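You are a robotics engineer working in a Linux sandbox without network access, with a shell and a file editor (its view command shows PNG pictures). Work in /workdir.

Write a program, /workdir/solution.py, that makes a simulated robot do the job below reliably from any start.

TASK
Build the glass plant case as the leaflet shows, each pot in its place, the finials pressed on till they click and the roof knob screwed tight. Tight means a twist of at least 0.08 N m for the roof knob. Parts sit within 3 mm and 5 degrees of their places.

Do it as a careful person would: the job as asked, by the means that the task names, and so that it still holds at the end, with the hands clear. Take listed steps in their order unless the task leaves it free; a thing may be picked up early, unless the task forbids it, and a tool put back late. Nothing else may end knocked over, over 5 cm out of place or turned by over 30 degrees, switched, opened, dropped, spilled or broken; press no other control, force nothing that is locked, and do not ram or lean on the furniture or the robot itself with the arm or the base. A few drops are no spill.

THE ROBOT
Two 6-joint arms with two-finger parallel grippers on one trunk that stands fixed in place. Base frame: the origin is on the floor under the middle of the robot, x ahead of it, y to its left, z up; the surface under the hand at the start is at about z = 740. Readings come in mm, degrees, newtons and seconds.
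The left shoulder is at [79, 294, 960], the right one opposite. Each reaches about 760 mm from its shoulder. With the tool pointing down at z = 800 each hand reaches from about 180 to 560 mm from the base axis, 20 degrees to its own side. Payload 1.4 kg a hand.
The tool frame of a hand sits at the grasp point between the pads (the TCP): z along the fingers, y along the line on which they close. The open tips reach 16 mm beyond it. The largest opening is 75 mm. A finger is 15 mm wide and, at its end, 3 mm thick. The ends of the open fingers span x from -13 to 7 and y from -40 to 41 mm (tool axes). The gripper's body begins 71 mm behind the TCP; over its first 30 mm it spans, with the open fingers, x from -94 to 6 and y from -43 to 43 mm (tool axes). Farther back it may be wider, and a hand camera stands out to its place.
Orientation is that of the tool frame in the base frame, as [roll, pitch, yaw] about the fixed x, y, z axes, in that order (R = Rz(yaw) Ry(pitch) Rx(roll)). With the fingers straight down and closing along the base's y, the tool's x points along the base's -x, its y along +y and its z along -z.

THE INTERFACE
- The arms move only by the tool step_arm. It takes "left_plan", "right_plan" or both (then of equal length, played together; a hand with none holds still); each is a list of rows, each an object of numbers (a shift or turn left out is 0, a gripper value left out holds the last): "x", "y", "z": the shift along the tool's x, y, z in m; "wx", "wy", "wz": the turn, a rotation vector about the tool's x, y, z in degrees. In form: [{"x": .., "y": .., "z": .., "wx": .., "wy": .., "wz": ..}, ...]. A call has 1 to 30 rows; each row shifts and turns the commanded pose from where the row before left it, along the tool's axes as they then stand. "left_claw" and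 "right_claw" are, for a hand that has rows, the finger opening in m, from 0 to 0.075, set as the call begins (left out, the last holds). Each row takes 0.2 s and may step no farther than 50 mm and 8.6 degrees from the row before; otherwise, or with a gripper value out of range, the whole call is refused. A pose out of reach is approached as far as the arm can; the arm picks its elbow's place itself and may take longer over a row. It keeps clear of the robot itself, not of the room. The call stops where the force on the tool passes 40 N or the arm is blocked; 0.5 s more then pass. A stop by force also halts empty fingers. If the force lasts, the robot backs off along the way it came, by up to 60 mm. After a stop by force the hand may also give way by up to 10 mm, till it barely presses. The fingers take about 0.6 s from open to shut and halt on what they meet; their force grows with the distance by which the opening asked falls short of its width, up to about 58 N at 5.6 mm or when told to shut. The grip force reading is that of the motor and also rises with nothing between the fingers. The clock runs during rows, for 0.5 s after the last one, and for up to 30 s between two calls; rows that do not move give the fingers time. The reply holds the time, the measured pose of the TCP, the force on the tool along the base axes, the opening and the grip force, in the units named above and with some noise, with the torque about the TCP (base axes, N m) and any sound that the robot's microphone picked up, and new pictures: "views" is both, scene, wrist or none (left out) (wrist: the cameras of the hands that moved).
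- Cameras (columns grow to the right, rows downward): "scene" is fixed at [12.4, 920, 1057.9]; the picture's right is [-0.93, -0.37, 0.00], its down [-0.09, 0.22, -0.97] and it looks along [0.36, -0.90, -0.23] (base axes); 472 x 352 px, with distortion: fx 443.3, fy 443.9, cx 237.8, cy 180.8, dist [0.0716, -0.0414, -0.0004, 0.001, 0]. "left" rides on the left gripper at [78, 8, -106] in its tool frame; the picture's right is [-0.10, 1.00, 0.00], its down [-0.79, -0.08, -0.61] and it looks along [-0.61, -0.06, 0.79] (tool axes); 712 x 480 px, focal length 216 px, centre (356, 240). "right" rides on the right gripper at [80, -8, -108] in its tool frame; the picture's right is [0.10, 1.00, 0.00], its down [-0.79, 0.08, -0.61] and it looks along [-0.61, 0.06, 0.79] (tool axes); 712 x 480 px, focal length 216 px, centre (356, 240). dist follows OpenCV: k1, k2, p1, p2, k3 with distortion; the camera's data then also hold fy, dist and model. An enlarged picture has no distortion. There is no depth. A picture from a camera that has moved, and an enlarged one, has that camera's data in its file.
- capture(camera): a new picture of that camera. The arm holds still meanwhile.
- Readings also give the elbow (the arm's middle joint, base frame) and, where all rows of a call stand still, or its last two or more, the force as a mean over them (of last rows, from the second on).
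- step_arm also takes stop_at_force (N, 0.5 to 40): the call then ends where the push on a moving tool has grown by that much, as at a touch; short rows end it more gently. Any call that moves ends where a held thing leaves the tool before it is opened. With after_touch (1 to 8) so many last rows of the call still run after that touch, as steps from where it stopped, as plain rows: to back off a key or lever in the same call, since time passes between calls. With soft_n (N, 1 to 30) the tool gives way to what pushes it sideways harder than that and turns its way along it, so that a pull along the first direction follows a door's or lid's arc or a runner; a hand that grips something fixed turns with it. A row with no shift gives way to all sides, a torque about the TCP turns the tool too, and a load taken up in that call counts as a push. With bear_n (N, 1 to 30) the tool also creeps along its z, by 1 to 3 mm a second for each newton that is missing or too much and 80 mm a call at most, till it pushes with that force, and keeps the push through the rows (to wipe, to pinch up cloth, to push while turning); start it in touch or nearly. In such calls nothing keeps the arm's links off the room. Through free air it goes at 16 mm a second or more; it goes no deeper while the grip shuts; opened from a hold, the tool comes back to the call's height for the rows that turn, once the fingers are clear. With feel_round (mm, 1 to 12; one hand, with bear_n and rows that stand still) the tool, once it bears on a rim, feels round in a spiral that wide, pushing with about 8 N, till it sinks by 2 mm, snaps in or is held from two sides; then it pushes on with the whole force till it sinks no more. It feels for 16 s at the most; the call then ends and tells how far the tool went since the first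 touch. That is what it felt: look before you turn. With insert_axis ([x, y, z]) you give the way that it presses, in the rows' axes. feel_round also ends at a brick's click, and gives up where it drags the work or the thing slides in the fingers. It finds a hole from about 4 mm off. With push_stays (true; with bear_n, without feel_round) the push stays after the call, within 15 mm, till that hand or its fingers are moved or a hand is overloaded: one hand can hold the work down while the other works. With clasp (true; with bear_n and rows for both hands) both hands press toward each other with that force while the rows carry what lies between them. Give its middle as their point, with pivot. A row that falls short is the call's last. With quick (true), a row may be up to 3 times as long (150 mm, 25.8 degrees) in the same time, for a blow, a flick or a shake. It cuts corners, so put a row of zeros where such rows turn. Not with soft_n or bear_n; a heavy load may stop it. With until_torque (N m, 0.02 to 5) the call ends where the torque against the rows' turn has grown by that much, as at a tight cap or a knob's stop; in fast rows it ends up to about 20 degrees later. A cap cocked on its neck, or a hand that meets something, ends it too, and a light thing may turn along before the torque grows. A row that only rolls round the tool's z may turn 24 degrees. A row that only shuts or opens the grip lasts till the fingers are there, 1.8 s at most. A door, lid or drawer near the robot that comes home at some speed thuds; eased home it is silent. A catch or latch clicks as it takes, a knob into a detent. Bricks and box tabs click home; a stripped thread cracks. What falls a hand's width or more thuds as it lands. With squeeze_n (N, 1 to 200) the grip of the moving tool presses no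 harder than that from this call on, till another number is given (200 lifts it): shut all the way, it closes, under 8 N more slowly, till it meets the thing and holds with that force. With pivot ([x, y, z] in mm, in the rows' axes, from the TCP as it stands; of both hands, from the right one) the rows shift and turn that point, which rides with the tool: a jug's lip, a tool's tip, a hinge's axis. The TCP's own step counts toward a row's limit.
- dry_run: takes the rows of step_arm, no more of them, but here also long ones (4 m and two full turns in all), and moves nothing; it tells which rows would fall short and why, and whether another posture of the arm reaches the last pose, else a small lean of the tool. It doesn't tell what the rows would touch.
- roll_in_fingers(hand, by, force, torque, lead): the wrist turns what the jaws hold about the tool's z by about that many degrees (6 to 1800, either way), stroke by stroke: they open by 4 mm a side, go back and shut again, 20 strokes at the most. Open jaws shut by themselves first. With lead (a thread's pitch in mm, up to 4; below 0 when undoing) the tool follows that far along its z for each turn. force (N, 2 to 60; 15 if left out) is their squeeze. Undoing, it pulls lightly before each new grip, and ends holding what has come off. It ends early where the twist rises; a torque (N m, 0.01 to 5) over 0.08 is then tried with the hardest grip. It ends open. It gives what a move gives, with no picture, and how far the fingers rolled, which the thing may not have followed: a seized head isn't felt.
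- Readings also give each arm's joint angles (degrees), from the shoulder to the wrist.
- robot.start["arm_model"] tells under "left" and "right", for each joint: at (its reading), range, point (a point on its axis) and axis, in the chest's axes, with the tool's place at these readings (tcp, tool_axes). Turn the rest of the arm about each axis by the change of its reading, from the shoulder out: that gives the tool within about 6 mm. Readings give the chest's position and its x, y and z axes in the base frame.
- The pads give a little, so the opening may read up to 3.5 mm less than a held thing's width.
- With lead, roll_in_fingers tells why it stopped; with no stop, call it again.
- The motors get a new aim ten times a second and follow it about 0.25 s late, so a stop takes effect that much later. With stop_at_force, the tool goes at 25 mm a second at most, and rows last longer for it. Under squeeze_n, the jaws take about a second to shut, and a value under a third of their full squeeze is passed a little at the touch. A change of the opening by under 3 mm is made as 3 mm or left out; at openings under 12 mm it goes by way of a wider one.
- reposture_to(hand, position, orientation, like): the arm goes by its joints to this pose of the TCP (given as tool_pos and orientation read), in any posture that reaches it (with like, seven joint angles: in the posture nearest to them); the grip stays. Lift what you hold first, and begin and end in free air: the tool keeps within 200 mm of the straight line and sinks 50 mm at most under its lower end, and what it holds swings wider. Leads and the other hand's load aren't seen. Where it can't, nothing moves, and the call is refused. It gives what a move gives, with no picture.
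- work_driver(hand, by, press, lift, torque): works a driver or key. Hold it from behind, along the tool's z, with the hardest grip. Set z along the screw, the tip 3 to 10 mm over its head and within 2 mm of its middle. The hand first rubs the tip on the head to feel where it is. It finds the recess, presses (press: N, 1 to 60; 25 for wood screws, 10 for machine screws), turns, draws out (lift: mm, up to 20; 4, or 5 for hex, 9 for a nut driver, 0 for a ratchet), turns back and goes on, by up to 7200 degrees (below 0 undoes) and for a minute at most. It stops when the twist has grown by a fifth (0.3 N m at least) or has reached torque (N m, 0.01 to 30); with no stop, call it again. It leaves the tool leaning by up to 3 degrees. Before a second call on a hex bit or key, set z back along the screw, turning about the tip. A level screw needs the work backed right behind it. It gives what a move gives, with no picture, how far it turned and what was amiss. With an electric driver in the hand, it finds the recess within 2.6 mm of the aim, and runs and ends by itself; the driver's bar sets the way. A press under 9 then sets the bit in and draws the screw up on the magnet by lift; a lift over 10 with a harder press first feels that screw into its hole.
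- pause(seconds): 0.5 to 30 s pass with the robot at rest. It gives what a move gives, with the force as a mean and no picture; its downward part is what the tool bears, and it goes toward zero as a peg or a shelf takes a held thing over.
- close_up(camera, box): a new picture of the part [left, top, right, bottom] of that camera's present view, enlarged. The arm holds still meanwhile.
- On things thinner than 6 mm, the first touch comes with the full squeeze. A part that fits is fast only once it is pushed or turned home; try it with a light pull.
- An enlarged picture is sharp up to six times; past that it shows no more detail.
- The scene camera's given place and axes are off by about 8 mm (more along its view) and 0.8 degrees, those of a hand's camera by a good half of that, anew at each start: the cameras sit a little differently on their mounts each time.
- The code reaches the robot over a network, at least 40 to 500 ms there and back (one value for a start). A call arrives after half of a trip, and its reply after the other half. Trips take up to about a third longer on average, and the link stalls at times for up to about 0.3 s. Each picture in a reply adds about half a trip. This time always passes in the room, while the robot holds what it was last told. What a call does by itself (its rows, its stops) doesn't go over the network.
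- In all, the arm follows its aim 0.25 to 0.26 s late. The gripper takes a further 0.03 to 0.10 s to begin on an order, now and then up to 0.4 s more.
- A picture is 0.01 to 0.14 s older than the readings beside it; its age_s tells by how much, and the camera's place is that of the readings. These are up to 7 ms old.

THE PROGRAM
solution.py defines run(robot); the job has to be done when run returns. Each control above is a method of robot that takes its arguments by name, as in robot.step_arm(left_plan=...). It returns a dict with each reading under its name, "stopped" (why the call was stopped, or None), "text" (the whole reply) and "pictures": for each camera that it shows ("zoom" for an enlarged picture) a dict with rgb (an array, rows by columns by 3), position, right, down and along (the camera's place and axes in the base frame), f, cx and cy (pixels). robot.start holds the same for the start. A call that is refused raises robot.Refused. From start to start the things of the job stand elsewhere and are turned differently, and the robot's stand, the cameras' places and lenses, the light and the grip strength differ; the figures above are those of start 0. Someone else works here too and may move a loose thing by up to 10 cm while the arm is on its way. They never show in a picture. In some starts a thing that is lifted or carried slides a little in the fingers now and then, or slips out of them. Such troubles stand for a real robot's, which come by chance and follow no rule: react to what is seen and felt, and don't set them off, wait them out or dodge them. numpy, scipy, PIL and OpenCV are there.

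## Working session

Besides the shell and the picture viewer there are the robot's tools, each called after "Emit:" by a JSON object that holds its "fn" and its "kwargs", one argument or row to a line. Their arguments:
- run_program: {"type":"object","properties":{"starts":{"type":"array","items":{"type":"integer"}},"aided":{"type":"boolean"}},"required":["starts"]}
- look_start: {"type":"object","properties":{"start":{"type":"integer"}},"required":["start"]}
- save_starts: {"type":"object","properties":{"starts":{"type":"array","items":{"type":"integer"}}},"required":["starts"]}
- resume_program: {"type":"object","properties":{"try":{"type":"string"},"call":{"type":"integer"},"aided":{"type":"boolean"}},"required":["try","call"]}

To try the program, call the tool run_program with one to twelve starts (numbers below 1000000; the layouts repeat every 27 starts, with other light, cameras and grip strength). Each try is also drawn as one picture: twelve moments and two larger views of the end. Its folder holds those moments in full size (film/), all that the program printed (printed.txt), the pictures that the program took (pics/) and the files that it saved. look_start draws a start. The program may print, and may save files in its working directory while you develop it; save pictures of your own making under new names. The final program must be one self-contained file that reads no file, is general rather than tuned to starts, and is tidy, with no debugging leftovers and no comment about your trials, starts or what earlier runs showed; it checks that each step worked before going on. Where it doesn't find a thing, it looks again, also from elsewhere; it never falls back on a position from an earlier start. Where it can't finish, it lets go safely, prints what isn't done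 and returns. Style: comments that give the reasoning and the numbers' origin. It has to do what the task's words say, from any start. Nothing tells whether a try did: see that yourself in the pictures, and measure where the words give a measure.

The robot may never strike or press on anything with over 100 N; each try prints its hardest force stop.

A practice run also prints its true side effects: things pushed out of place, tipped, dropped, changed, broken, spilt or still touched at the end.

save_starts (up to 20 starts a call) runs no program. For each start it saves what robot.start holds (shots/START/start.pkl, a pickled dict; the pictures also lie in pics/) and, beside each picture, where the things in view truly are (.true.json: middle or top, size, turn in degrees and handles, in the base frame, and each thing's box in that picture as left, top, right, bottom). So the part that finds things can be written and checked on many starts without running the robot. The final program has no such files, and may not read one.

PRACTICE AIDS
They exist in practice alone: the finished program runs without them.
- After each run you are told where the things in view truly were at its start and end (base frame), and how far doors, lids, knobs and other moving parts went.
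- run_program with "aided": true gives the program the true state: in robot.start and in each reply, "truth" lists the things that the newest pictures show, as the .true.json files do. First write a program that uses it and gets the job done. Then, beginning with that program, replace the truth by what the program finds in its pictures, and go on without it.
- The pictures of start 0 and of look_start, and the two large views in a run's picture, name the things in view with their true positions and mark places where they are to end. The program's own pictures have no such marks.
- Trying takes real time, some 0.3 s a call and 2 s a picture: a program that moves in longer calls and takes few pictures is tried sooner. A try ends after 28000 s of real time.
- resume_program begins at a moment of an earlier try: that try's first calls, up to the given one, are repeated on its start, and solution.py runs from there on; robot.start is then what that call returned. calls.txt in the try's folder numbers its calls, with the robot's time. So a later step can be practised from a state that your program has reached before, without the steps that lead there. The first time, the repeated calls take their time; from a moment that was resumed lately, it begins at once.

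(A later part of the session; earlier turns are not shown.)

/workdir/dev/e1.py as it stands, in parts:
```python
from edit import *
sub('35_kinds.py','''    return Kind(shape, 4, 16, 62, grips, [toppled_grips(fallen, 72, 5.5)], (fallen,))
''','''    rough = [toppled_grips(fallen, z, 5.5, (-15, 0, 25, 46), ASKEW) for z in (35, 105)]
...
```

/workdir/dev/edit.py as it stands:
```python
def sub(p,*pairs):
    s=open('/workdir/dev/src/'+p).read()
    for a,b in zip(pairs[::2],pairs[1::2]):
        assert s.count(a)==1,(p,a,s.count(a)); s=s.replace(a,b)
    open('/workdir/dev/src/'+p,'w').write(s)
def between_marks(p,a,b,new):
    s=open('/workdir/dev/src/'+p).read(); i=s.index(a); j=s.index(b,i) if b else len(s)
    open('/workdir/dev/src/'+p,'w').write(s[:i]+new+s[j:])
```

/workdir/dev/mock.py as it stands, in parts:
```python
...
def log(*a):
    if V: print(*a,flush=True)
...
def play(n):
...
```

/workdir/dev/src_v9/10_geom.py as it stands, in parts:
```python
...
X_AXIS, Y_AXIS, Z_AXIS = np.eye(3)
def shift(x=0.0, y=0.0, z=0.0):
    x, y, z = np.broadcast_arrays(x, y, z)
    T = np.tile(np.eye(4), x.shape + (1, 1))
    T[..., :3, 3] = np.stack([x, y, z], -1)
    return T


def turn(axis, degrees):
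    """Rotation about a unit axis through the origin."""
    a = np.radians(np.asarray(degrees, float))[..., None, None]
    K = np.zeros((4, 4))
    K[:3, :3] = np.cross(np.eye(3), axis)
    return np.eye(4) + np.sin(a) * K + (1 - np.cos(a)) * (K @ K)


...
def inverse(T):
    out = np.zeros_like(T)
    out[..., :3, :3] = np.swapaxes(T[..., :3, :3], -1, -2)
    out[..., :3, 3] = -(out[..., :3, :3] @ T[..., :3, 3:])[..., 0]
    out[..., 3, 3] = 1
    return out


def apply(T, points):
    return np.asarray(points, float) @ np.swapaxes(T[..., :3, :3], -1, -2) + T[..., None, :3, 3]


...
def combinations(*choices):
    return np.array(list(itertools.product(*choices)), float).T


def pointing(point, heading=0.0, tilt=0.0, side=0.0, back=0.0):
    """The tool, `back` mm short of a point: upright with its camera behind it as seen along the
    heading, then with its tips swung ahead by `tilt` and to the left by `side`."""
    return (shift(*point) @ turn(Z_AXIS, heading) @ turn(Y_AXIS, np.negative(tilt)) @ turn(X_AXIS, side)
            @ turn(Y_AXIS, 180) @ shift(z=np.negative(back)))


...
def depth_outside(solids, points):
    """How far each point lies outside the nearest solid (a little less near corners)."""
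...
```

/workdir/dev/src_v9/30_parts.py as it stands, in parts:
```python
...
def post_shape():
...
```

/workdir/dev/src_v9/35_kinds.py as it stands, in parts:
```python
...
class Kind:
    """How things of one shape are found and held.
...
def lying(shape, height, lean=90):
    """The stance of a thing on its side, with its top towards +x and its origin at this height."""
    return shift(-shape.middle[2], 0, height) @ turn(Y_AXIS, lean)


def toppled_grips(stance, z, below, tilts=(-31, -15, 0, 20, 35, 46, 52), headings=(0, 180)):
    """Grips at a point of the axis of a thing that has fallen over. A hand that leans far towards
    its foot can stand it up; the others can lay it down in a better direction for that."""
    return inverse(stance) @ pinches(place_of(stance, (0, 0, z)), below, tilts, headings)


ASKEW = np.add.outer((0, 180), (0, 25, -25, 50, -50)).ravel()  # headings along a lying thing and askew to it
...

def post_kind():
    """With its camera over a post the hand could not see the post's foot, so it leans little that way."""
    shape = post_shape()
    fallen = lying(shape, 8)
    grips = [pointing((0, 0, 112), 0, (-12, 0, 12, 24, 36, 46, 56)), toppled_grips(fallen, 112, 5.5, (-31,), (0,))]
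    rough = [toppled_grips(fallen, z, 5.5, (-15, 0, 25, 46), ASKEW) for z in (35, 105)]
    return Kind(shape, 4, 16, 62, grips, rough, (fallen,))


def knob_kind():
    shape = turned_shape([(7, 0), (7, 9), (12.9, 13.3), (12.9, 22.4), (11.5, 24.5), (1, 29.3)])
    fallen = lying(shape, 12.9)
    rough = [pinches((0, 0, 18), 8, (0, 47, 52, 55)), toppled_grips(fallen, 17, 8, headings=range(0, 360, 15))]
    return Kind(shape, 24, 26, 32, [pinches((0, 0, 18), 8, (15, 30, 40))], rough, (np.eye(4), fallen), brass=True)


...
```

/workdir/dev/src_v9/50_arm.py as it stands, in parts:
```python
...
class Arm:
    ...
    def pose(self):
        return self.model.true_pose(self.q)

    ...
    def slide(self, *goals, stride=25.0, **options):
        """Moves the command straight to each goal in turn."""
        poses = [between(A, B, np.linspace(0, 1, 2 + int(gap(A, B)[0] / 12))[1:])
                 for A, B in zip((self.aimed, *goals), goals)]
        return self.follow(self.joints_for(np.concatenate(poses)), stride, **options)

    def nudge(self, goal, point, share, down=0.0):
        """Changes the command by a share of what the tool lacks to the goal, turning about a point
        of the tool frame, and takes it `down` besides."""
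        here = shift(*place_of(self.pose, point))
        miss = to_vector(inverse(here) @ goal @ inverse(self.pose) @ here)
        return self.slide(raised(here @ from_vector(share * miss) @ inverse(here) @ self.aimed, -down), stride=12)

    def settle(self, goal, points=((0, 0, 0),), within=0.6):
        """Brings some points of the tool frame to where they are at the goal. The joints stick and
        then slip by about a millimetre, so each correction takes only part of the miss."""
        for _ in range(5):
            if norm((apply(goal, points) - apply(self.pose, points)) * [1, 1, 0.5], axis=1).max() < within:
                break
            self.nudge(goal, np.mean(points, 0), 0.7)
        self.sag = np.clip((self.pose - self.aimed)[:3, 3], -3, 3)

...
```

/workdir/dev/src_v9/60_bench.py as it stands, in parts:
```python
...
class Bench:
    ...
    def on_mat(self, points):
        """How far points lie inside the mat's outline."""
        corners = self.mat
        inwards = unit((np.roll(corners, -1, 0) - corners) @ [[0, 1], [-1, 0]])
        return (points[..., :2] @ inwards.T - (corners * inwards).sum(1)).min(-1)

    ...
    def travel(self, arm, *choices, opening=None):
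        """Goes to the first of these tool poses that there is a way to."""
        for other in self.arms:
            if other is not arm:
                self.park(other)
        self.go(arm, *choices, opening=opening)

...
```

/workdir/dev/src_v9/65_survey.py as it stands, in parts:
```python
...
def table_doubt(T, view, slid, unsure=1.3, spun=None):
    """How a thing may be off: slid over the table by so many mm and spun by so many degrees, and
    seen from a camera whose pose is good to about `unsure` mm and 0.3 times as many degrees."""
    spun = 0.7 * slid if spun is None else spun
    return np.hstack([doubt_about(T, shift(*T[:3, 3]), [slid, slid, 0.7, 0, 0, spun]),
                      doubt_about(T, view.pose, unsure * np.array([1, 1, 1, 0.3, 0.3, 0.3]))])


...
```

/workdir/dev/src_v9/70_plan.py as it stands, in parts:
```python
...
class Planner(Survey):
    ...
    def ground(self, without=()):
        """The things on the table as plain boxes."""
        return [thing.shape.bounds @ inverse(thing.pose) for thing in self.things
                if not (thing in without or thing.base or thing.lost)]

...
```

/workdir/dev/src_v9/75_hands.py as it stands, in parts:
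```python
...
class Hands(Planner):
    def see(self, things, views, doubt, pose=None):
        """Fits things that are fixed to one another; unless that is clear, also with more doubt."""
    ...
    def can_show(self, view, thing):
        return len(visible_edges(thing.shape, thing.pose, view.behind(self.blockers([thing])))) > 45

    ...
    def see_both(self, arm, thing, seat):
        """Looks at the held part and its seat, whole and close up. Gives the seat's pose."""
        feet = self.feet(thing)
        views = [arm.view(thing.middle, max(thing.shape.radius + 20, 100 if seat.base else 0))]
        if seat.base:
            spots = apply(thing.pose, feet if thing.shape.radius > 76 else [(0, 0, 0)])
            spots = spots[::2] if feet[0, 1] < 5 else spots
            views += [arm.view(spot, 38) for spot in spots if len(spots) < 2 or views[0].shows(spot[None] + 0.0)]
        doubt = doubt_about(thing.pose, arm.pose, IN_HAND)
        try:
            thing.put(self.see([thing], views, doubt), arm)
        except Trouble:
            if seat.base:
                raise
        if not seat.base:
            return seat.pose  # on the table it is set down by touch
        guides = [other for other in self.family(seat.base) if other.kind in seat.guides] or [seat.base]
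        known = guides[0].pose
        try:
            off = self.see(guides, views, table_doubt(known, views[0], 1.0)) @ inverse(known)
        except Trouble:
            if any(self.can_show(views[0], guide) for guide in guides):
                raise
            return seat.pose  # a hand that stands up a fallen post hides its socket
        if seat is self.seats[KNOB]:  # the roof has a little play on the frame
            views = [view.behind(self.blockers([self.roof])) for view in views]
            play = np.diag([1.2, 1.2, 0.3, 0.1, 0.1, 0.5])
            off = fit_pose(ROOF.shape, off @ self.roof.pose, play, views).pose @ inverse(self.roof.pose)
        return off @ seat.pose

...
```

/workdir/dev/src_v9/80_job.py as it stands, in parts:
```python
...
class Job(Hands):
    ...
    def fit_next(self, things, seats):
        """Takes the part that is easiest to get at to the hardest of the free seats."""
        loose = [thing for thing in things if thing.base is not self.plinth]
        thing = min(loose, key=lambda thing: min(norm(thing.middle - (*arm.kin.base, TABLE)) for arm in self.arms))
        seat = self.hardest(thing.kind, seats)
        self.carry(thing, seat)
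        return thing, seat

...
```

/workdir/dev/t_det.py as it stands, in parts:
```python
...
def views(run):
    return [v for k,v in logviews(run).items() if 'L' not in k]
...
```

View /tmp/m.png

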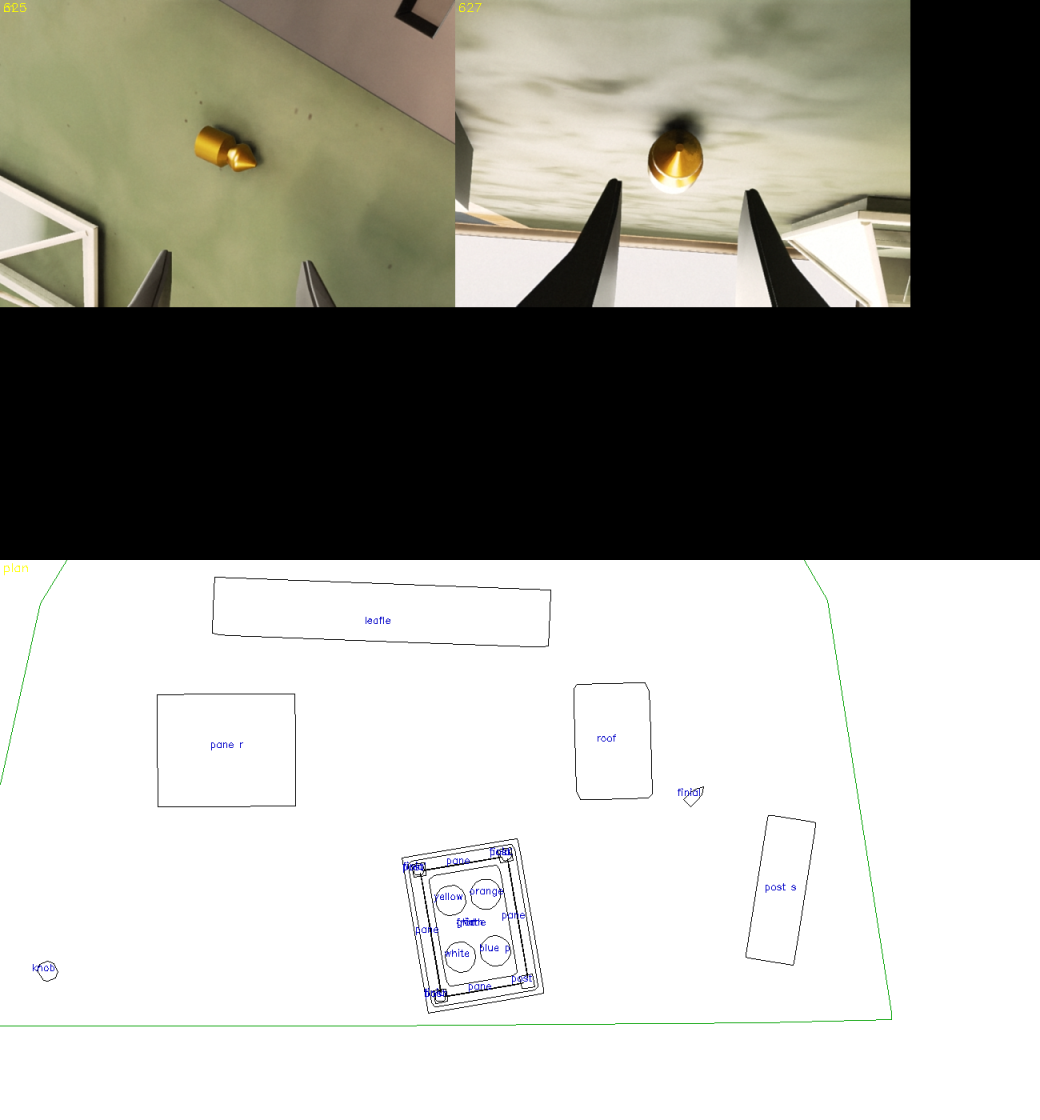

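```bash
cd /workdir/dev; cat > /tmp/e.py <<'EOF'
from edit import *
sub('50_arm.py','''        for _ in range(5):
            if norm((apply(goal, points) - apply(self.pose, points)) * [1, 1, 0.5], axis=1).max() < within:
                break
            self.nudge(goal, np.mean(points, 0), 0.7)
''','''        free = self.force
        for _ in range(5):
            if norm((apply(goal, points) - apply(self.pose, points)) * [1, 1, 0.5], axis=1).max() < within:
                break
            before = self.aimed
            if self.nudge(goal, np.mean(points, 0), 0.7) or norm(self.force - free) > 13:
                self.slide(before)  # it has met something, and is not to lean on that
                break
''')
EOF
PYTHONPATH=. python3 /tmp/e.py; sed -n '/^def post_shape/,/^def /p;/^def stand_shape/,/^def /p;/^def pane_shape/,/^def /p;/^def pot_shape/,/^def /p' src/30_parts.py; for r in 041 042 043 044; do echo == $r; grep -E "STEP|DROP| leg post|TROUBLE|lowered|find post" ../runs/$r*/trace.txt | sed -n '/DROP post\|^\[291/,+22p' | head -26 | cut -c1-140; done
```

```text
def pot_shape():
    """The plant's leaves spread as wide as the rim and hide the inside."""
    body = [cone(14, 0, 17.4, 28.9), cone(19, 28.9, 19, 38.5)]
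    return Shape([circle(19, 38.5, 40), circle(16.8, 38.5, 30)], body + [cone(15, 38, 15, 66)],
                 Turned([(0, 0), (12.4, 0), (14, 1.6), (17.4, 28.9), (19, 28.9), (19, 38.5)], 1.6),
                 opaque=body + [cone(17, 44, 14, 56)])


def post_shape():
def post_shape():
    edges = [uprights(8, 8, 17, 127), uprights(6, 6, 2, 17, 3), rectangle(6, 6, 0, 3)]
    opaque = [block(4, 4, 17, 127), block(6, 6, 0, 17), cone(2.95, 127, 2.95, 145)]
    for a, b in CORNERS:
        edges += [line((8 * a, 1.95 * b, 17), (8 * a, 1.95 * b, 120), 8),
                  line((1.95 * a, 8 * b, 17), (1.95 * a, 8 * b, 120), 8),
                  rectangle(2.3, 2.3, 127, 1.5, 5.7 * a, 5.7 * b),
                  line((8 * a, 1.95 * b, 17), (8 * a, 8 * b, 17), 1.5),
                  line((1.95 * a, 8 * b, 17), (8 * a, 8 * b, 17), 1.5)]
        opaque += [box(1.95 * a, 8 * a, 1.95 * b, 8 * b, 17, 120),
                   box(3.4 * a, 8 * a, 3.4 * b, 8 * b, 120, 127)]
    return Shape(edges, [block(8, 8, 0, 127), block(3, 3, 127, 148)],
                 Turned([(2.95, 127), (2.95, 145), (1.2, 148), (0, 148)]), opaque)


def pane_shape(half):
def pane_shape(half):
    inner = half - 4.5  # the glass has a red-brown border
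    edges = [rectangle(half, 1.5, 108, 3), rectangle(half, 1.5, 0, 6), uprights(half, 1.5, 0, 108),
             uprights(inner, 1.5, 4.5, 103.5, 6)]
    edges += [line((-inner, y, z), (inner, y, z), 6) for y in (1.5, -1.5) for z in (4.5, 103.5)]
    # In the hand a pane is seen edge on, and only its corners tell where it is in its own plane.
    edges += [line((x, -1.4, z), (x, 1.4, z), 0.35) for x in (half, -half) for z in (0, 108)]
    border = [block(half, 1.5, 103.5, 108), block(half, 1.5, 0, 4.5)]
    border += [box(s * half, s * inner, -1.5, 1.5, 0, 108) for s in (1, -1)]
    return Shape(edges, [block(half, 1.5, 0, 108)], opaque=border)


def frame_shape():
def stand_shape():
    return Shape(slab_edges(90, 30, 0, 22), [block(90, 30, 0, 22)])


def easel_shape():
== 041
[189 334s]   DROP post
[190 335s]   TROUBLE the right hand lost its load
[193 339s]  leg post right from [ 289. -420.  857.] lean 36 to [414.  77. 859.] lean 36 plinth
[213 372s]   lowered h -1.7 lag 7.0 F [ 0.6 -0.3 10.2]
[216 377s] STEP 9 the posts
[216 377s]  leg post right from [ 336. -406.  857.] lean 24 to [304.  71. 859.] lean 24 plinth
[235 410s]   lowered h -0.1 lag 4.6 F [ 1.1  1.5 10.6]
[238 416s] STEP 10 the posts
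[238 416s]  leg post right from [ 377. -395.  857.] lean 24 to [423. -82. 859.] lean 24 plinth
[255 441s]   lowered h -0.3 lag 5.6 F [-1.1  0.1 12.9]
[258 445s] STEP 11 the posts
[258 445s]  leg post right from [ 423. -380.  857.] lean 12 to [314. -89. 859.] lean 12 plinth
[275 467s]   lowered h 0.2 lag 5.7 F [ 0.3  0.8 16.5]
[278 472s] STEP 12 the panes
[290 490s]   DROP pane
[291 491s]   TROUBLE the left hand lost its load
[366 613s]   TROUBLE no hand can carry the pane
[366 613s]   TROUBLE no hand can carry the pane
[366 613s]   TROUBLE no hand can carry the pane
[366 613s]   TROUBLE no hand can carry the pane
[366 613s]   TROUBLE no hand can carry the pane
== 042
[291 463s]   TROUBLE the left hand lost its load
[320 546s]   lowered h -1.2 lag 5.8 F [0.6 0.9 8.7]
[323 555s] STEP 13 the panes
[349 623s]   lowered h -0.9 lag 5.8 F [ 0.2 -0.4 10.4]
[352 630s] STEP 14 the panes
[379 702s]   lowered h -1.2 lag 5.4 F [-4.1  4.6  3. ]
[382 710s] STEP 15 the panes
[408 784s]   lowered h -0.6 lag 6.3 F [-4.8  1.6 10.8]
[411 792s] STEP 16 the frame
[411 792s] STEP 17 the frame
[419 811s]   DROP frame
[420 812s]   TROUBLE the right hand lost its load
[442 864s]   lowered h -1.1 lag 4.1 F [ 3.8  2.1 11.2]
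[445 871s] STEP 18 the finials
[453 886s]   DROP finial
[454 887s]   TROUBLE the right hand lost its load
[473 941s]   lowered h 0.3 lag 6.2 F [-2.5 -0.3  5.2]
[486 983s] STEP 19 the finials
[498 1021s]   lowered h 0.2 lag 5.1 F [ 0.9 -2.7  9.5]
[517 1079s]   lowered h 2.8 lag 6.4 F [-0.2  0.9  4.7]
[529 1110s] STEP 20 the finials
[548 1148s]   lowered h 1.7 lag 4.0 F [ 0.1 -0.1  3.3]
[560 1177s] STEP 21 the finials
== 043
== 044
```

```bash
cd /workdir; for r in 043 044; do echo == $r; ls runs/$r*| tr '\n' ' ' | cut -c1-200; echo; grep -vE "judge|look \[" runs/$r*/trace.txt | head -60 | cut -c1-150; cat runs/$r*/printed.txt | tail -5 | cut -c1-200; done; ls dev/x*.py; cat dev/x3.py | head -30
```

```text
== 043
calls.txt ck23.pkl f001.jpg f001.pkl film film.png pics printed.txt solution.py tr0647.pkl trace.txt 

[0 536s] begin 04:53:44
[635 536s] STEP 23 the knob
[635 548s]  leg knob left from [226.  74. 761.] lean 31 to [284. 449. 761.] lean 31 table
[639 555s]    fit#1 knob sh 0.84 n 82 su 0.9 d [-1.09  1.51  0.62  0.09  0.07  0.13] sd [0.38 0.06 0.05 0.24 0.33 0.34]
[645 571s]  leg knob left from [227.  73. 761.] lean 31 to [477. 448. 761.] lean 31 table
[647 576s]   TROUBLE no hand can carry the knob
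[647 577s]   TROUBLE no hand can carry the knob
[647 577s]   TROUBLE no hand can carry the knob
[647 577s]   TROUBLE no hand can carry the knob
[647 577s]   TROUBLE no hand can carry the knob
[647 578s]   TROUBLE no hand can carry the knob
           ~^^^^^^^^^^^^^
  File "solution.py", line 1818, in plan
    raise Trouble("no hand can carry the %s" % thing.name)
<run_path>.Trouble: no hand can carry the knob

== 044
calls.txt ck23.pkl ck24.pkl f001.jpg f001.pkl f002.jpg f002.pkl f003.jpg f003.pkl f004.jpg f004.pkl f005.jpg f005.pkl f006.jpg f006.pkl f007.jpg f007.pkl f008.jpg f008.pkl f009.jpg f009.pkl f010.jpg f

[0 0s] begin 04:58:24
[635 0s] STEP 23 the knob
[635 5s]  leg knob left from [226.  75. 761.] lean 31 to [453. 421. 761.] lean 31 table
[639 11s]    fit#1 knob sh 0.77 n 75 su 0.8 d [ 1.03  1.47  0.34  0.1  -0.1  -0.06] sd [0.39 0.07 0.05 0.25 0.33 0.34]
[645 21s]    fit#2 knob(held) sh 0.35 n 31 su 3.8 d [-0.92 -1.09  1.12 -0.2   0.31 -1.14] sd [0.54 0.09 0.09 0.34 0.84 1.26]
[645 21s]    fit#3 knob(held) sh 0.86 n 68 su 3.3 d [-3.11 -1.17  1.76 -4.62 -3.43 -1.87] sd [0.49 0.06 0.07 0.23 0.92 3.02]
[647 23s]   lowered h 1.8 lag 6.4 F [ 2.9 -2.   3.8]
[649 28s]  leg knob left from [442. 426. 759.] lean 52 to [359. 388. 765.] lean 38 table
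[651 34s]  leg knob left from [443. 415. 759.] lean 52 to [471. 356. 765.] lean 38 table
[655 39s]    fit#4 knob sh 0.95 n 61 su 2.4 d [-3.23  1.92  2.59 -0.01 -0.36  0.13] sd [0.11 0.23 0.36 0.68 0.31 0.39]
[661 47s]    fit#5 knob(held) sh 0.87 n 41 su 1.1 d [-0.58  0.88 -0.16  1.28  0.83  0.  ] sd [0.26 0.2  0.38 0.55 0.86 0.59]
[663 49s]   lowered h 1.2 lag 6.0 F [-3.2  0.2  5.2]
[665 52s]  leg knob left from [471. 354. 767.] lean 30 to [359.  -7. 971.] lean 30 plinth
[669 57s]    fit#6 knob sh 0.94 n 109 su 0.8 d [-0.06  0.74  1.06 -0.09 -0.08  0.04] sd [0.25 0.08 0.17 0.21 0.22 1.11]
[675 66s]    fit#7 knob(held) sh 0.83 n 170 su 0.4 d [ 0.35  0.08  0.32 -0.03 -0.09 -0.  ] sd [0.24 0.07 0.12 0.23 0.32 0.6 ]
[675 67s]    fit#8 frame sh 0.81 n 408 su 1.4 d [ 1.39  0.35  0.8   0.42 -0.12  0.22] sd [0.11 0.09 0.12 0.09 0.08 0.08]
[679 73s]   lowered h -0.6 lag 6.5 F [-2.6  3.6  5.7]
[681 75s]    fit#9 knob(held) sh 0.81 n 165 su 0.2 d [ 0.1   0.03 -0.05  0.1  -0.03 -0.01] sd [0.24 0.07 0.12 0.24 0.33 0.6 ]
[681 76s]    fit#10 frame sh 0.80 n 414 su 0.5 d [ 0.47  0.23 -0.35 -0.02 -0.07 -0.21] sd [0.11 0.07 0.1  0.08 0.08 0.08]
[681 76s]   first turn from [ 53.77  29.05  68.84  67.93 119.09  66.38]
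[682 88s]   first turn done, joints [ 40.04  37.26  56.15  83.83  58.1  -94.48] F [-4.   2.9  2.6] Tz 0.06
[684 91s]   ! step_arm None ['left hand out of reach, approached as far as the arm can: row 5 (row 5: joint 4 at its end (1 is at the shoulder); short
[686 94s]    fit#11 knob sh 0.88 n 94 su 1.3 d [ 1.7  -1.61  1.37  0.16 -0.29 -0.13] sd [0.22 0.1  0.22 0.3  0.33 1.11]
[691 98s]   TROUBLE the fingers could not get round the knob
[692 100s]   ! step_arm None ['left hand out of reach, approached as far as the arm can: row 6 (row 6: joint 4 at its end (1 is at the shoulder); shor
[698 106s]    fit#12 knob sh 0.91 n 96 su 1.2 d [2.13 0.84 0.79 0.18 0.08 0.  ] sd [0.1  0.23 0.23 0.34 0.31 1.11]
[751 307s]   ! step_arm stopped in row 6 (left hand): the torque grew by the amount asked; the commanded pose is now the measured one ['stopped in row
[754 315s] STEP 24 end
reached step 24 calls 754 real 315 cpu 15
dev/x1.py
dev/x2.py
dev/x3.py
dev/x_drop.py
dev/x_err.py
dev/xcommon.py
dev/xdev.py
def main(robot):
    t=time.time()
    b=Survey(robot); b.unseen=[box(0,2000,-2000,2000,0,900),box(600,2000,-2000,2000,0,1100)]
    S=[];E=[];add=b.calibration.add_sighting
    def add2(hand,q,load,view,fit,rest,z):
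        S.append(round(fit.share,2)); E.append(norm(to_vector(inverse(b.plinth.pose)@fit.pose)[:3]).round(1)); add(hand,q,load,view,fit,rest,z)
    b.calibration.add_sighting=add2
    poses={1:[(300,90,1000,-25,0),(370,90,1000,-25,30),(300,330,1000,0,0),(400,330,1010,0,30),(290,480,1000,20,10),(380,470,1010,0,30)],-1:[(300,-100,1000,25,0),(370,-120,1000,15,30),(300,-330,1000,0,0),(400,-290,1010,0,30),(290,-480,1000,-10,10),(380,-470,1010,0,30)]}
    for arm in b.arms:
        b.calibrate(arm); print(np.array(S),np.array(E),len(b.calibration.fingers[arm.hand])); S.clear(); E.clear()
        arm.set_fingers(0)
        for i,p in enumerate(poses[arm.side]):
            b.travel(arm,pointing(p[:3],p[3],p[4]))
            pic=robot.close_up(camera=arm.hand,box=[166,4,546,260])['pictures']['zoom']
            arm.q=arm.kin.joints_for(camera_pose(pic)@inverse(arm.model.given_mount))
            LOG.append(dict(name=f'{arm.hand[0]}{i}',rgb=pic['rgb'],f=pic['f'],centre=np.array([pic['cx'],pic['cy']])-.5,q=arm.q,hand=arm.hand,width=arm.width))
        P=b.plinth.pose[:3,3]
        b.travel(arm,pointing((430,P[1]+80*arm.side,1020),-20*arm.side,50),pointing((400,P[1]+80*arm.side,1020),-20*arm.side,40))
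        v=arm.view((P[0]+340,P[1]-30,850),170)
        LOG.append(dict(name=f'{arm.hand[0]}L',rgb=v.rgb,f=v.f,centre=v.centre,q=arm.q,hand=arm.hand,width=arm.width))
        arm.set_fingers(75)
    for e in LOG:
        m=b.arms[e['hand']=='right'].model; e['tool']=m.true_pose(e['q']); e['pose']=e['tool']@m.mount(); e['blockers']=hand_solids(e['width'])@inverse(e['tool'])
    pickle.dump(dict(errors=[a.model.errors for a in b.arms],plinth=b.plinth.pose,sightings=b.calibration.sightings,fingers=b.calibration.fingers,start={k:v for k,v in robot.start.items()}),open('cal.pkl','wb'))
    print(b.plinth.pose[:2,3],yaw_of(b.plinth.pose),time.time()-t)
```

```bash
cd /workdir; sed -n '/^\[181 /,$p' runs/047_start29/trace.txt | grep -vE "judge|look \[" | head -40 | cut -c1-160; echo; grep -vE "judge|look \[" runs/048_start29/trace.txt | head -30 | cut -c1-160
```

```text
[181 244s]   TROUBLE the right hand lost its load
[198 262s]  find post True [254.   6.]
[198 262s]  leg post left from [254. -25. 758.] lean 0 to [282. 271. 758.] lean 0 table
[201 269s]  leg frame left from [454.  -0. 758.] lean 15 to [390. 587. 758.] lean 15 table
[203 271s]  leg frame left from [357. -58. 758.] lean 15 to [453. 536. 758.] lean 15 table
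[207 276s]    fit#26 frame sh 0.90 n 257 su 1.5 d [-0.48  0.12  1.82 -0.18  0.03 -0.26] sd [0.1  0.07 0.14 0.16 0.09 0.07]
[213 288s]    fit#27 frame(held) sh 0.99 n 306 su 0.3 d [-0.1  -0.06  0.12 -0.07  0.1   0.11] sd [0.06 0.07 0.11 0.13 0.06 0.05]
[215 290s]   lowered h 1.6 lag 6.8 F [ 0.1 -0.3 12.5]
[217 293s]  leg post left from [276.  30. 758.] lean 0 to [312. 270. 758.] lean 0 table
[225 304s]  find post True [259. 136.]
[225 304s]  leg post left from [259.  91. 759.] lean 31 to [481. 282. 866.] lean 59 plinth
[229 309s]    fit#28 post sh 0.54 n 99 su 2.6 d [-6.7  -0.08 -0.15  0.01  0.54  0.27] sd [1.74 0.11 2.4  0.09 0.39 0.27]
[229 309s]    fit#29 post sh 0.53 n 96 su 0.9 d [-6.64  0.35 -0.67  0.08  0.48  0.33] sd [5.17 0.11 6.95 0.09 1.15 0.43]
[229 309s]    fit#30 post sh 0.66 n 122 su 3.0 d [-6.42 15.84 29.21 -1.11  0.52  0.32] sd [2.03 0.09 0.98 0.08 1.38 0.41]
[229 309s]   TROUBLE the post has moved
[229 310s]  leg post left from [259. 250. 759.] lean 31 to [481. 282. 866.] lean 59 plinth
[239 322s]  find post True [251. 323.]
[239 323s]  leg post left from [251. 278. 759.] lean 31 to [481. 282. 866.] lean 59 plinth
[243 328s]    fit#31 post sh 0.53 n 90 su 1.2 d [-0.25  0.41  0.86  0.07  0.38  0.19] sd [1.66 0.13 2.26 0.1  0.38 0.28]
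[243 328s]    fit#32 post sh 0.69 n 116 su 3.2 d [ 0.1   3.01 15.2   0.85  1.07  0.18] sd [1.72 0.11 6.31 0.08 0.97 0.4 ]
[243 328s]    fit#33 post sh 0.54 n 122 su 2.7 d [-16.75  -4.37  15.17   1.54   6.21   0.09] sd [0.44 0.1  0.11 0.08 0.83 0.45]
[243 328s]   TROUBLE the post has moved
[243 328s]  leg post left from [257. 278. 759.] lean 31 to [481. 282. 866.] lean 59 plinth
[245 332s]  leg post left from [257. 352. 759.] lean 15 to [325. 268. 759.] lean 15 table
[249 338s]  find post True [253. 363.]
[249 339s]  leg post left from [252. 318. 759.] lean 31 to [481. 282. 866.] lean 59 plinth
[253 346s]    fit#34 post sh 0.59 n 80 su 2.5 d [-5.95  2.08 -0.49  0.2   0.42  0.01] sd [1.67 0.12 0.45 0.1  0.32 0.28]
[253 346s]    fit#35 post sh 0.56 n 88 su 4.8 d [-6.1  19.12 14.15  1.07  0.48 -0.49] sd [2.66 0.11 0.24 0.09 0.87 0.46]
[253 346s]    fit#36 post sh 0.70 n 108 su 3.1 d [-5.86 18.36 28.85 -2.46  0.38 -0.1 ] sd [1.92 0.1  0.24 0.1  1.02 0.48]
[253 346s]   TROUBLE the post has moved
[253 349s]  leg post left from [256. 455. 758.] lean 0 to [313. 155. 758.] lean 0 table
[255 354s]  leg post left from [271. 517. 759.] lean 15 to [291. 338. 759.] lean 15 table
[259 360s]    fit#37 post sh 0.69 n 129 su 1.2 d [-0.9  -1.54  1.24 -0.31  0.03  0.15] sd [0.72 0.11 0.17 0.08 0.29 0.27]
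[264 368s]    fit#38 post(held) sh 0.75 n 66 su 1.0 d [-0.2   0.4   1.11  0.87 -0.21  0.35] sd [1.   0.15 0.21 0.19 0.88 0.48]
[266 371s]   lowered h -1.0 lag 4.6 F [-2.7 -8.5 25.9]
[268 374s]  leg post left from [291. 258. 759.] lean 31 to [481. 282. 866.] lean 59 plinth
[272 377s]    fit#39 post sh 0.87 n 194 su 0.9 d [ 0.65 -1.48  0.55 -0.09  0.05 -0.11] sd [0.38 0.09 0.13 0.06 0.27 0.26]
[279 387s]    fit#40 post(held) sh 0.70 n 179 su 0.8 d [-1.62 -0.57 -0.27 -0.34  0.72  0.09] sd [0.5  0.05 0.21 0.06 0.46 0.25]
[279 387s]    fit#41 plinth sh 0.96 n 98 su 1.7 d [ 0.09  3.09 -0.34  0.37 -0.16  0.49] sd [0.12 0.63 0.55 0.18 0.15 0.19]
[286 394s]   lowered h 14.9 lag 8.2 F [-2.1 -0.5  7. ]

[0 164s] begin 06:11:32
[171 164s] STEP 8 the posts
[171 164s] pose [ 559.84 -171.13  886.67] F [-1.1  0.6 -1.2] w 14.9
```

```bash
cd /workdir/dev; cat > /tmp/e.py <<'EOF'
from edit import *
between_marks('35_kinds.py','def post_kind():','def knob_kind():','''def post_kind():
    """With its camera over a post the hand could not see the post's foot, so it leans little that
    way. One that has fallen is first stood up on the mat, where that needs no exact aim."""
    shape = post_shape()
    fallen = lying(shape, 8)
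    rough = [toppled_grips(fallen, z, 5.5, (-31, -15, 0, 25, 46), ASKEW) for z in (35, 105)]
    return Kind(shape, 4, 16, 62, [pointing((0, 0, 112), 0, (-12, 0, 12, 24, 36, 46, 56))], rough, (np.eye(4), fallen))


''')
sub('75_hands.py','''        try:
            off = self.see(guides, views, table_doubt(known, views[0], 1.0)) @ inverse(known)
        except Trouble:
            if any(self.can_show(views[0], guide) for guide in guides):
                raise
            return seat.pose  # a hand that stands up a fallen post hides its socket
''','''        off = self.see(guides, views, table_doubt(known, views[0], 1.0)) @ inverse(known)
''')
EOF
PYTHONPATH=. python3 /tmp/e.py
grep -h "leg post.*lean 5[69].*plinth" ../runs/0[456]*/trace.txt | cut -c1-120 | head; grep -h -A8 "leg post.*lean 5[69].*plinth" ../runs/053*/trace.txt | grep "plinth sh" | cut -c1-120
cat > x_post.py <<'EOF'
_sd=job.set_down; first=[1]
def sd(t,leg):
    if first:
        first.pop(); arm=leg.arm
        x,y=combinations(range(330,560,15),range(-330,100,15)); P=np.c_[x,y,0*x+745]
        room=np.minimum(depth_outside(np.array(job.ground()),P),job.on_mat(P))
        best=P[np.argsort(-room)[:6]]
        job.travel(arm,*[shift(*(p+(0,0,35)-t.pose[:3,3]))@shift(*t.pose[:3,3])@turn(X_AXIS,4)@shift(*-t.pose[:3,3])@arm.pose for p in best])
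        log('DROP',t.name,'at',t.pose[:3,3],'room',room.max())
        arm.held_width=200; arm.play([np.zeros(6)]*3,arm.width+12)
    return _sd(t,leg)
job.set_down=sd
job.fit_next(job.posts,job.sockets); log('POST DONE')
EOF
for s in 0 1 2; do ./py mock.py drop=post until=12 seed=$s 0 4 6 10 | cut -c1-330; done
```

```text
[225 304s]  leg post left from [259.  91. 759.] lean 31 to [481. 282. 866.] lean 59 plinth
[229 310s]  leg post left from [259. 250. 759.] lean 31 to [481. 282. 866.] lean 59 plinth
[239 323s]  leg post left from [251. 278. 759.] lean 31 to [481. 282. 866.] lean 59 plinth
[243 328s]  leg post left from [257. 278. 759.] lean 31 to [481. 282. 866.] lean 59 plinth
[249 339s]  leg post left from [252. 318. 759.] lean 31 to [481. 282. 866.] lean 59 plinth
[268 374s]  leg post left from [291. 258. 759.] lean 31 to [481. 282. 866.] lean 59 plinth
[347 459s]  leg post left from [393. 247. 953.] lean 20 to [382. 132. 866.] lean 59 plinth
[201 253s]  leg post right from [ 430. -316.  857.] lean 56 to [450. 201. 859.] lean 56 plinth
[230 223s]  leg post right from [ 594. -179.  864.] lean 59 to [382. 271. 866.] lean 59 plinth
[218 335s]  leg post right from [ 604. -178.  857.] lean 56 to [379. 283. 859.] lean 56 plinth
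[231 353s]    fit#50 plinth sh 0.90 n 78 su 0.6 d [ 0.81  0.22  0.08  0.16 -0.08 -0.16] sd [0.6  0.29 0.69 0.21 0.21 0.2
[218 353s]    fit#36 plinth sh 0.95 n 73 su 1.4 d [ 1.12  2.33 -0.3   0.13 -0.22  0.4 ] sd [0.7  0.29 0.7  0.2  0.2  0.2
0 OK | sim 442 pics 73 cpu 26 site [340.  36.] -1 rack 0 drags plin | fin1 gri1 pot4 pos8 pos~1
4 OK | sim 683 pics 103 cpu 43 site [360. 108.] 177 rack 0 drags plin fram | kno1 pot5 gri1 roo1 fra1 fin1 pos12
6 OK | sim 532 pics 82 cpu 33 site [400.  36.] -161 rack 0 drags plin | fra1 pot5 gri1 pos10 pos~1
10 OK | sim 500 pics 79 cpu 22 site [347.  96.] 173 rack 0 drags | gri1 pot4 pos12
0 OK | sim 469 pics 75 cpu 25 site [340.  36.] -1 rack 0 drags plin | gri1 pot4 pos10 pos~1
4 OK | sim 597 pics 96 cpu 36 site [360. 108.] 177 rack 0 drags plin | kno1 pot5 gri1 pos13
6 OK | sim 524 pics 83 cpu 31 site [400.  36.] -161 rack 0 drags plin | fra1 pot5 gri1 pos9 pos~2
      10:room left -8 fix1 [330. 132. 759.]
10 FAIL 10 no hand can carry the post @[225.  66.] HERE 108 in reach, 0 free; r g37 sl3:-5 plinth r g16 sl39:-6 plinth l g38 sl23:-6 plinth THERE 102 in reach, 43 free; l g95 sl22:36 fix1 l g86 sl32:34 orange pot r g57 sl45:34 orange pot | sim 291 pics 52 cpu 15 site [347.  96.] 173 rack 0 drags | gri1 pot4 pos5
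0 OK | sim 517 pics 78 cpu 29 site [340.  36.] -1 rack 0 drags plin | kno1 gri1 pot4 pos11
4 OK | sim 556 pics 87 cpu 29 site [360. 108.] 177 rack 0 drags plin | pot5 gri1 pos12 pos~1
6 FAIL 9 no hand can carry the post @[ 506. -364.] HERE 39 in reach, 0 free; r g21 sl27:-7 fix7 r g69 sl4:-9 fix7 r g20 sl56:-9 fix7 THERE 101 in reach, 35 free; r g5 sl70:35 orange pot l g5 sl44:35 orange pot l g4 sl33:34 orange pot | sim 340 pics 54 cpu 26 site [400.  36.] -161 rack 0 drags plin | fra1 pot5 gri1 pos4
10 OK | sim 414 pics 70 cpu 20 site [347.  96.] 173 rack 0 drags | gri1 pot4 pos9 pos~2
```

```bash
cd /workdir && ls && ls dev && wc -l dev/src/*.py && cat dev/x_post.py && diff -r dev/src dev/src_v9
```

```text
dev
pics
runs
shots
solution.py
start0
a_.py
allmock.sh
base.py
build.py
cal.pkl
calls.py
cfg.json
cfg.py
e1.py
e2.py
edit.py
err3.pkl
exp1.py
exp2.py
exp3.py
fit0.py
held.py
layouts.py
lib.py
m_cal.py
m_cal2.py
m_finger.py
m_parts.py
m_plat.py
m_plinth.py
m_small.py
meas.py
mkworlds.py
mock.py
mont.py
ortho.py
parts0.py
py
shapefit.py
showlog.py
src
src_v1
src_v2
src_v3
src_v4
src_v5
src_v6
src_v7
src_v8
src_v9
sum.sh
t1.py
t2.py
t_a.py
t_b2.py
t_brass.py
t_cal.py
t_cal2.py
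t_det.py
t_det2.py
t_fin.py
t_first.py
t_fit.py
t_fit2.py
t_fp.py
t_fp2.py
t_hang.py
t_hang2.py
t_hold.py
t_kin.py
t_knobseat.py
t_kp.py
t_lift.py
t_low.py
t_low2.py
t_mem.py
t_pot.py
t_rack.py
t_rake.py
t_route.py
t_self.py
t_site.py
t_sur.py
t_w.py
tr.sh
worlds
x1.py
x2.py
x3.py
x_drop.py
x_err.py
x_post.py
xcommon.py
xdev.py
    13 dev/src/00_head.py
   251 dev/src/10_geom.py
   128 dev/src/20_kin.py
   192 dev/src/30_parts.py
   114 dev/src/35_kinds.py
   211 dev/src/40_vision.py
   115 dev/src/42_search.py
    49 dev/src/45_calib.py
   145 dev/src/50_arm.py
   253 dev/src/60_bench.py
   219 dev/src/65_survey.py
   325 dev/src/70_plan.py
   320 dev/src/75_hands.py
   288 dev/src/80_job.py
  2623 total
_sd=job.set_down; first=[1]
def sd(t,leg):
    if first:
        first.pop(); arm=leg.arm
        x,y=combinations(range(330,560,15),range(-330,100,15)); P=np.c_[x,y,0*x+745]
        room=np.minimum(depth_outside(np.array(job.ground()),P),job.on_mat(P))
        best=P[np.argsort(-room)[:6]]
        job.travel(arm,*[shift(*(p+(0,0,35)-t.pose[:3,3]))@shift(*t.pose[:3,3])@turn(X_AXIS,4)@shift(*-t.pose[:3,3])@arm.pose for p in best])
        log('DROP',t.name,'at',t.pose[:3,3],'room',room.max())
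        arm.held_width=200; arm.play([np.zeros(6)]*3,arm.width+12)
    return _sd(t,leg)
job.set_down=sd
job.fit_next(job.posts,job.sockets); log('POST DONE')
diff -r dev/src/35_kinds.py dev/src_v9/35_kinds.py
79,80c79
<     """With its camera over a post the hand could not see the post's foot, so it leans little that
<     way. One that has fallen is first stood up on the mat, where that needs no exact aim."""
---
>     """With its camera over a post the hand could not see the post's foot, so it leans little that way."""
83,84c82,84
<     rough = [toppled_grips(fallen, z, 5.5, (-31, -15, 0, 25, 46), ASKEW) for z in (35, 105)]
<     return Kind(shape, 4, 16, 62, [pointing((0, 0, 112), 0, (-12, 0, 12, 24, 36, 46, 56))], rough, (np.eye(4), fallen))
---
>     grips = [pointing((0, 0, 112), 0, (-12, 0, 12, 24, 36, 46, 56)), toppled_grips(fallen, 112, 5.5, (-31,), (0,))]
>     rough = [toppled_grips(fallen, z, 5.5, (-15, 0, 25, 46), ASKEW) for z in (35, 105)]
>     return Kind(shape, 4, 16, 62, grips, rough, (fallen,))
diff -r dev/src/50_arm.py dev/src_v9/50_arm.py
118d117
<         free = self.force
122,125c121
<             before = self.aimed
<             if self.nudge(goal, np.mean(points, 0), 0.7) or norm(self.force - free) > 13:
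<                 self.slide(before)  # it has met something, and is not to lean on that
<                 break
---
>             self.nudge(goal, np.mean(points, 0), 0.7)
diff -r dev/src/75_hands.py dev/src_v9/75_hands.py
190c190,195
<         off = self.see(guides, views, table_doubt(known, views[0], 1.0)) @ inverse(known)
---
>         try:
>             off = self.see(guides, views, table_doubt(known, views[0], 1.0)) @ inverse(known)
>         except Trouble:
>             if any(self.can_show(views[0], guide) for guide in guides):
>                 raise
>             return seat.pose  # a hand that stands up a fallen post hides its socket
```

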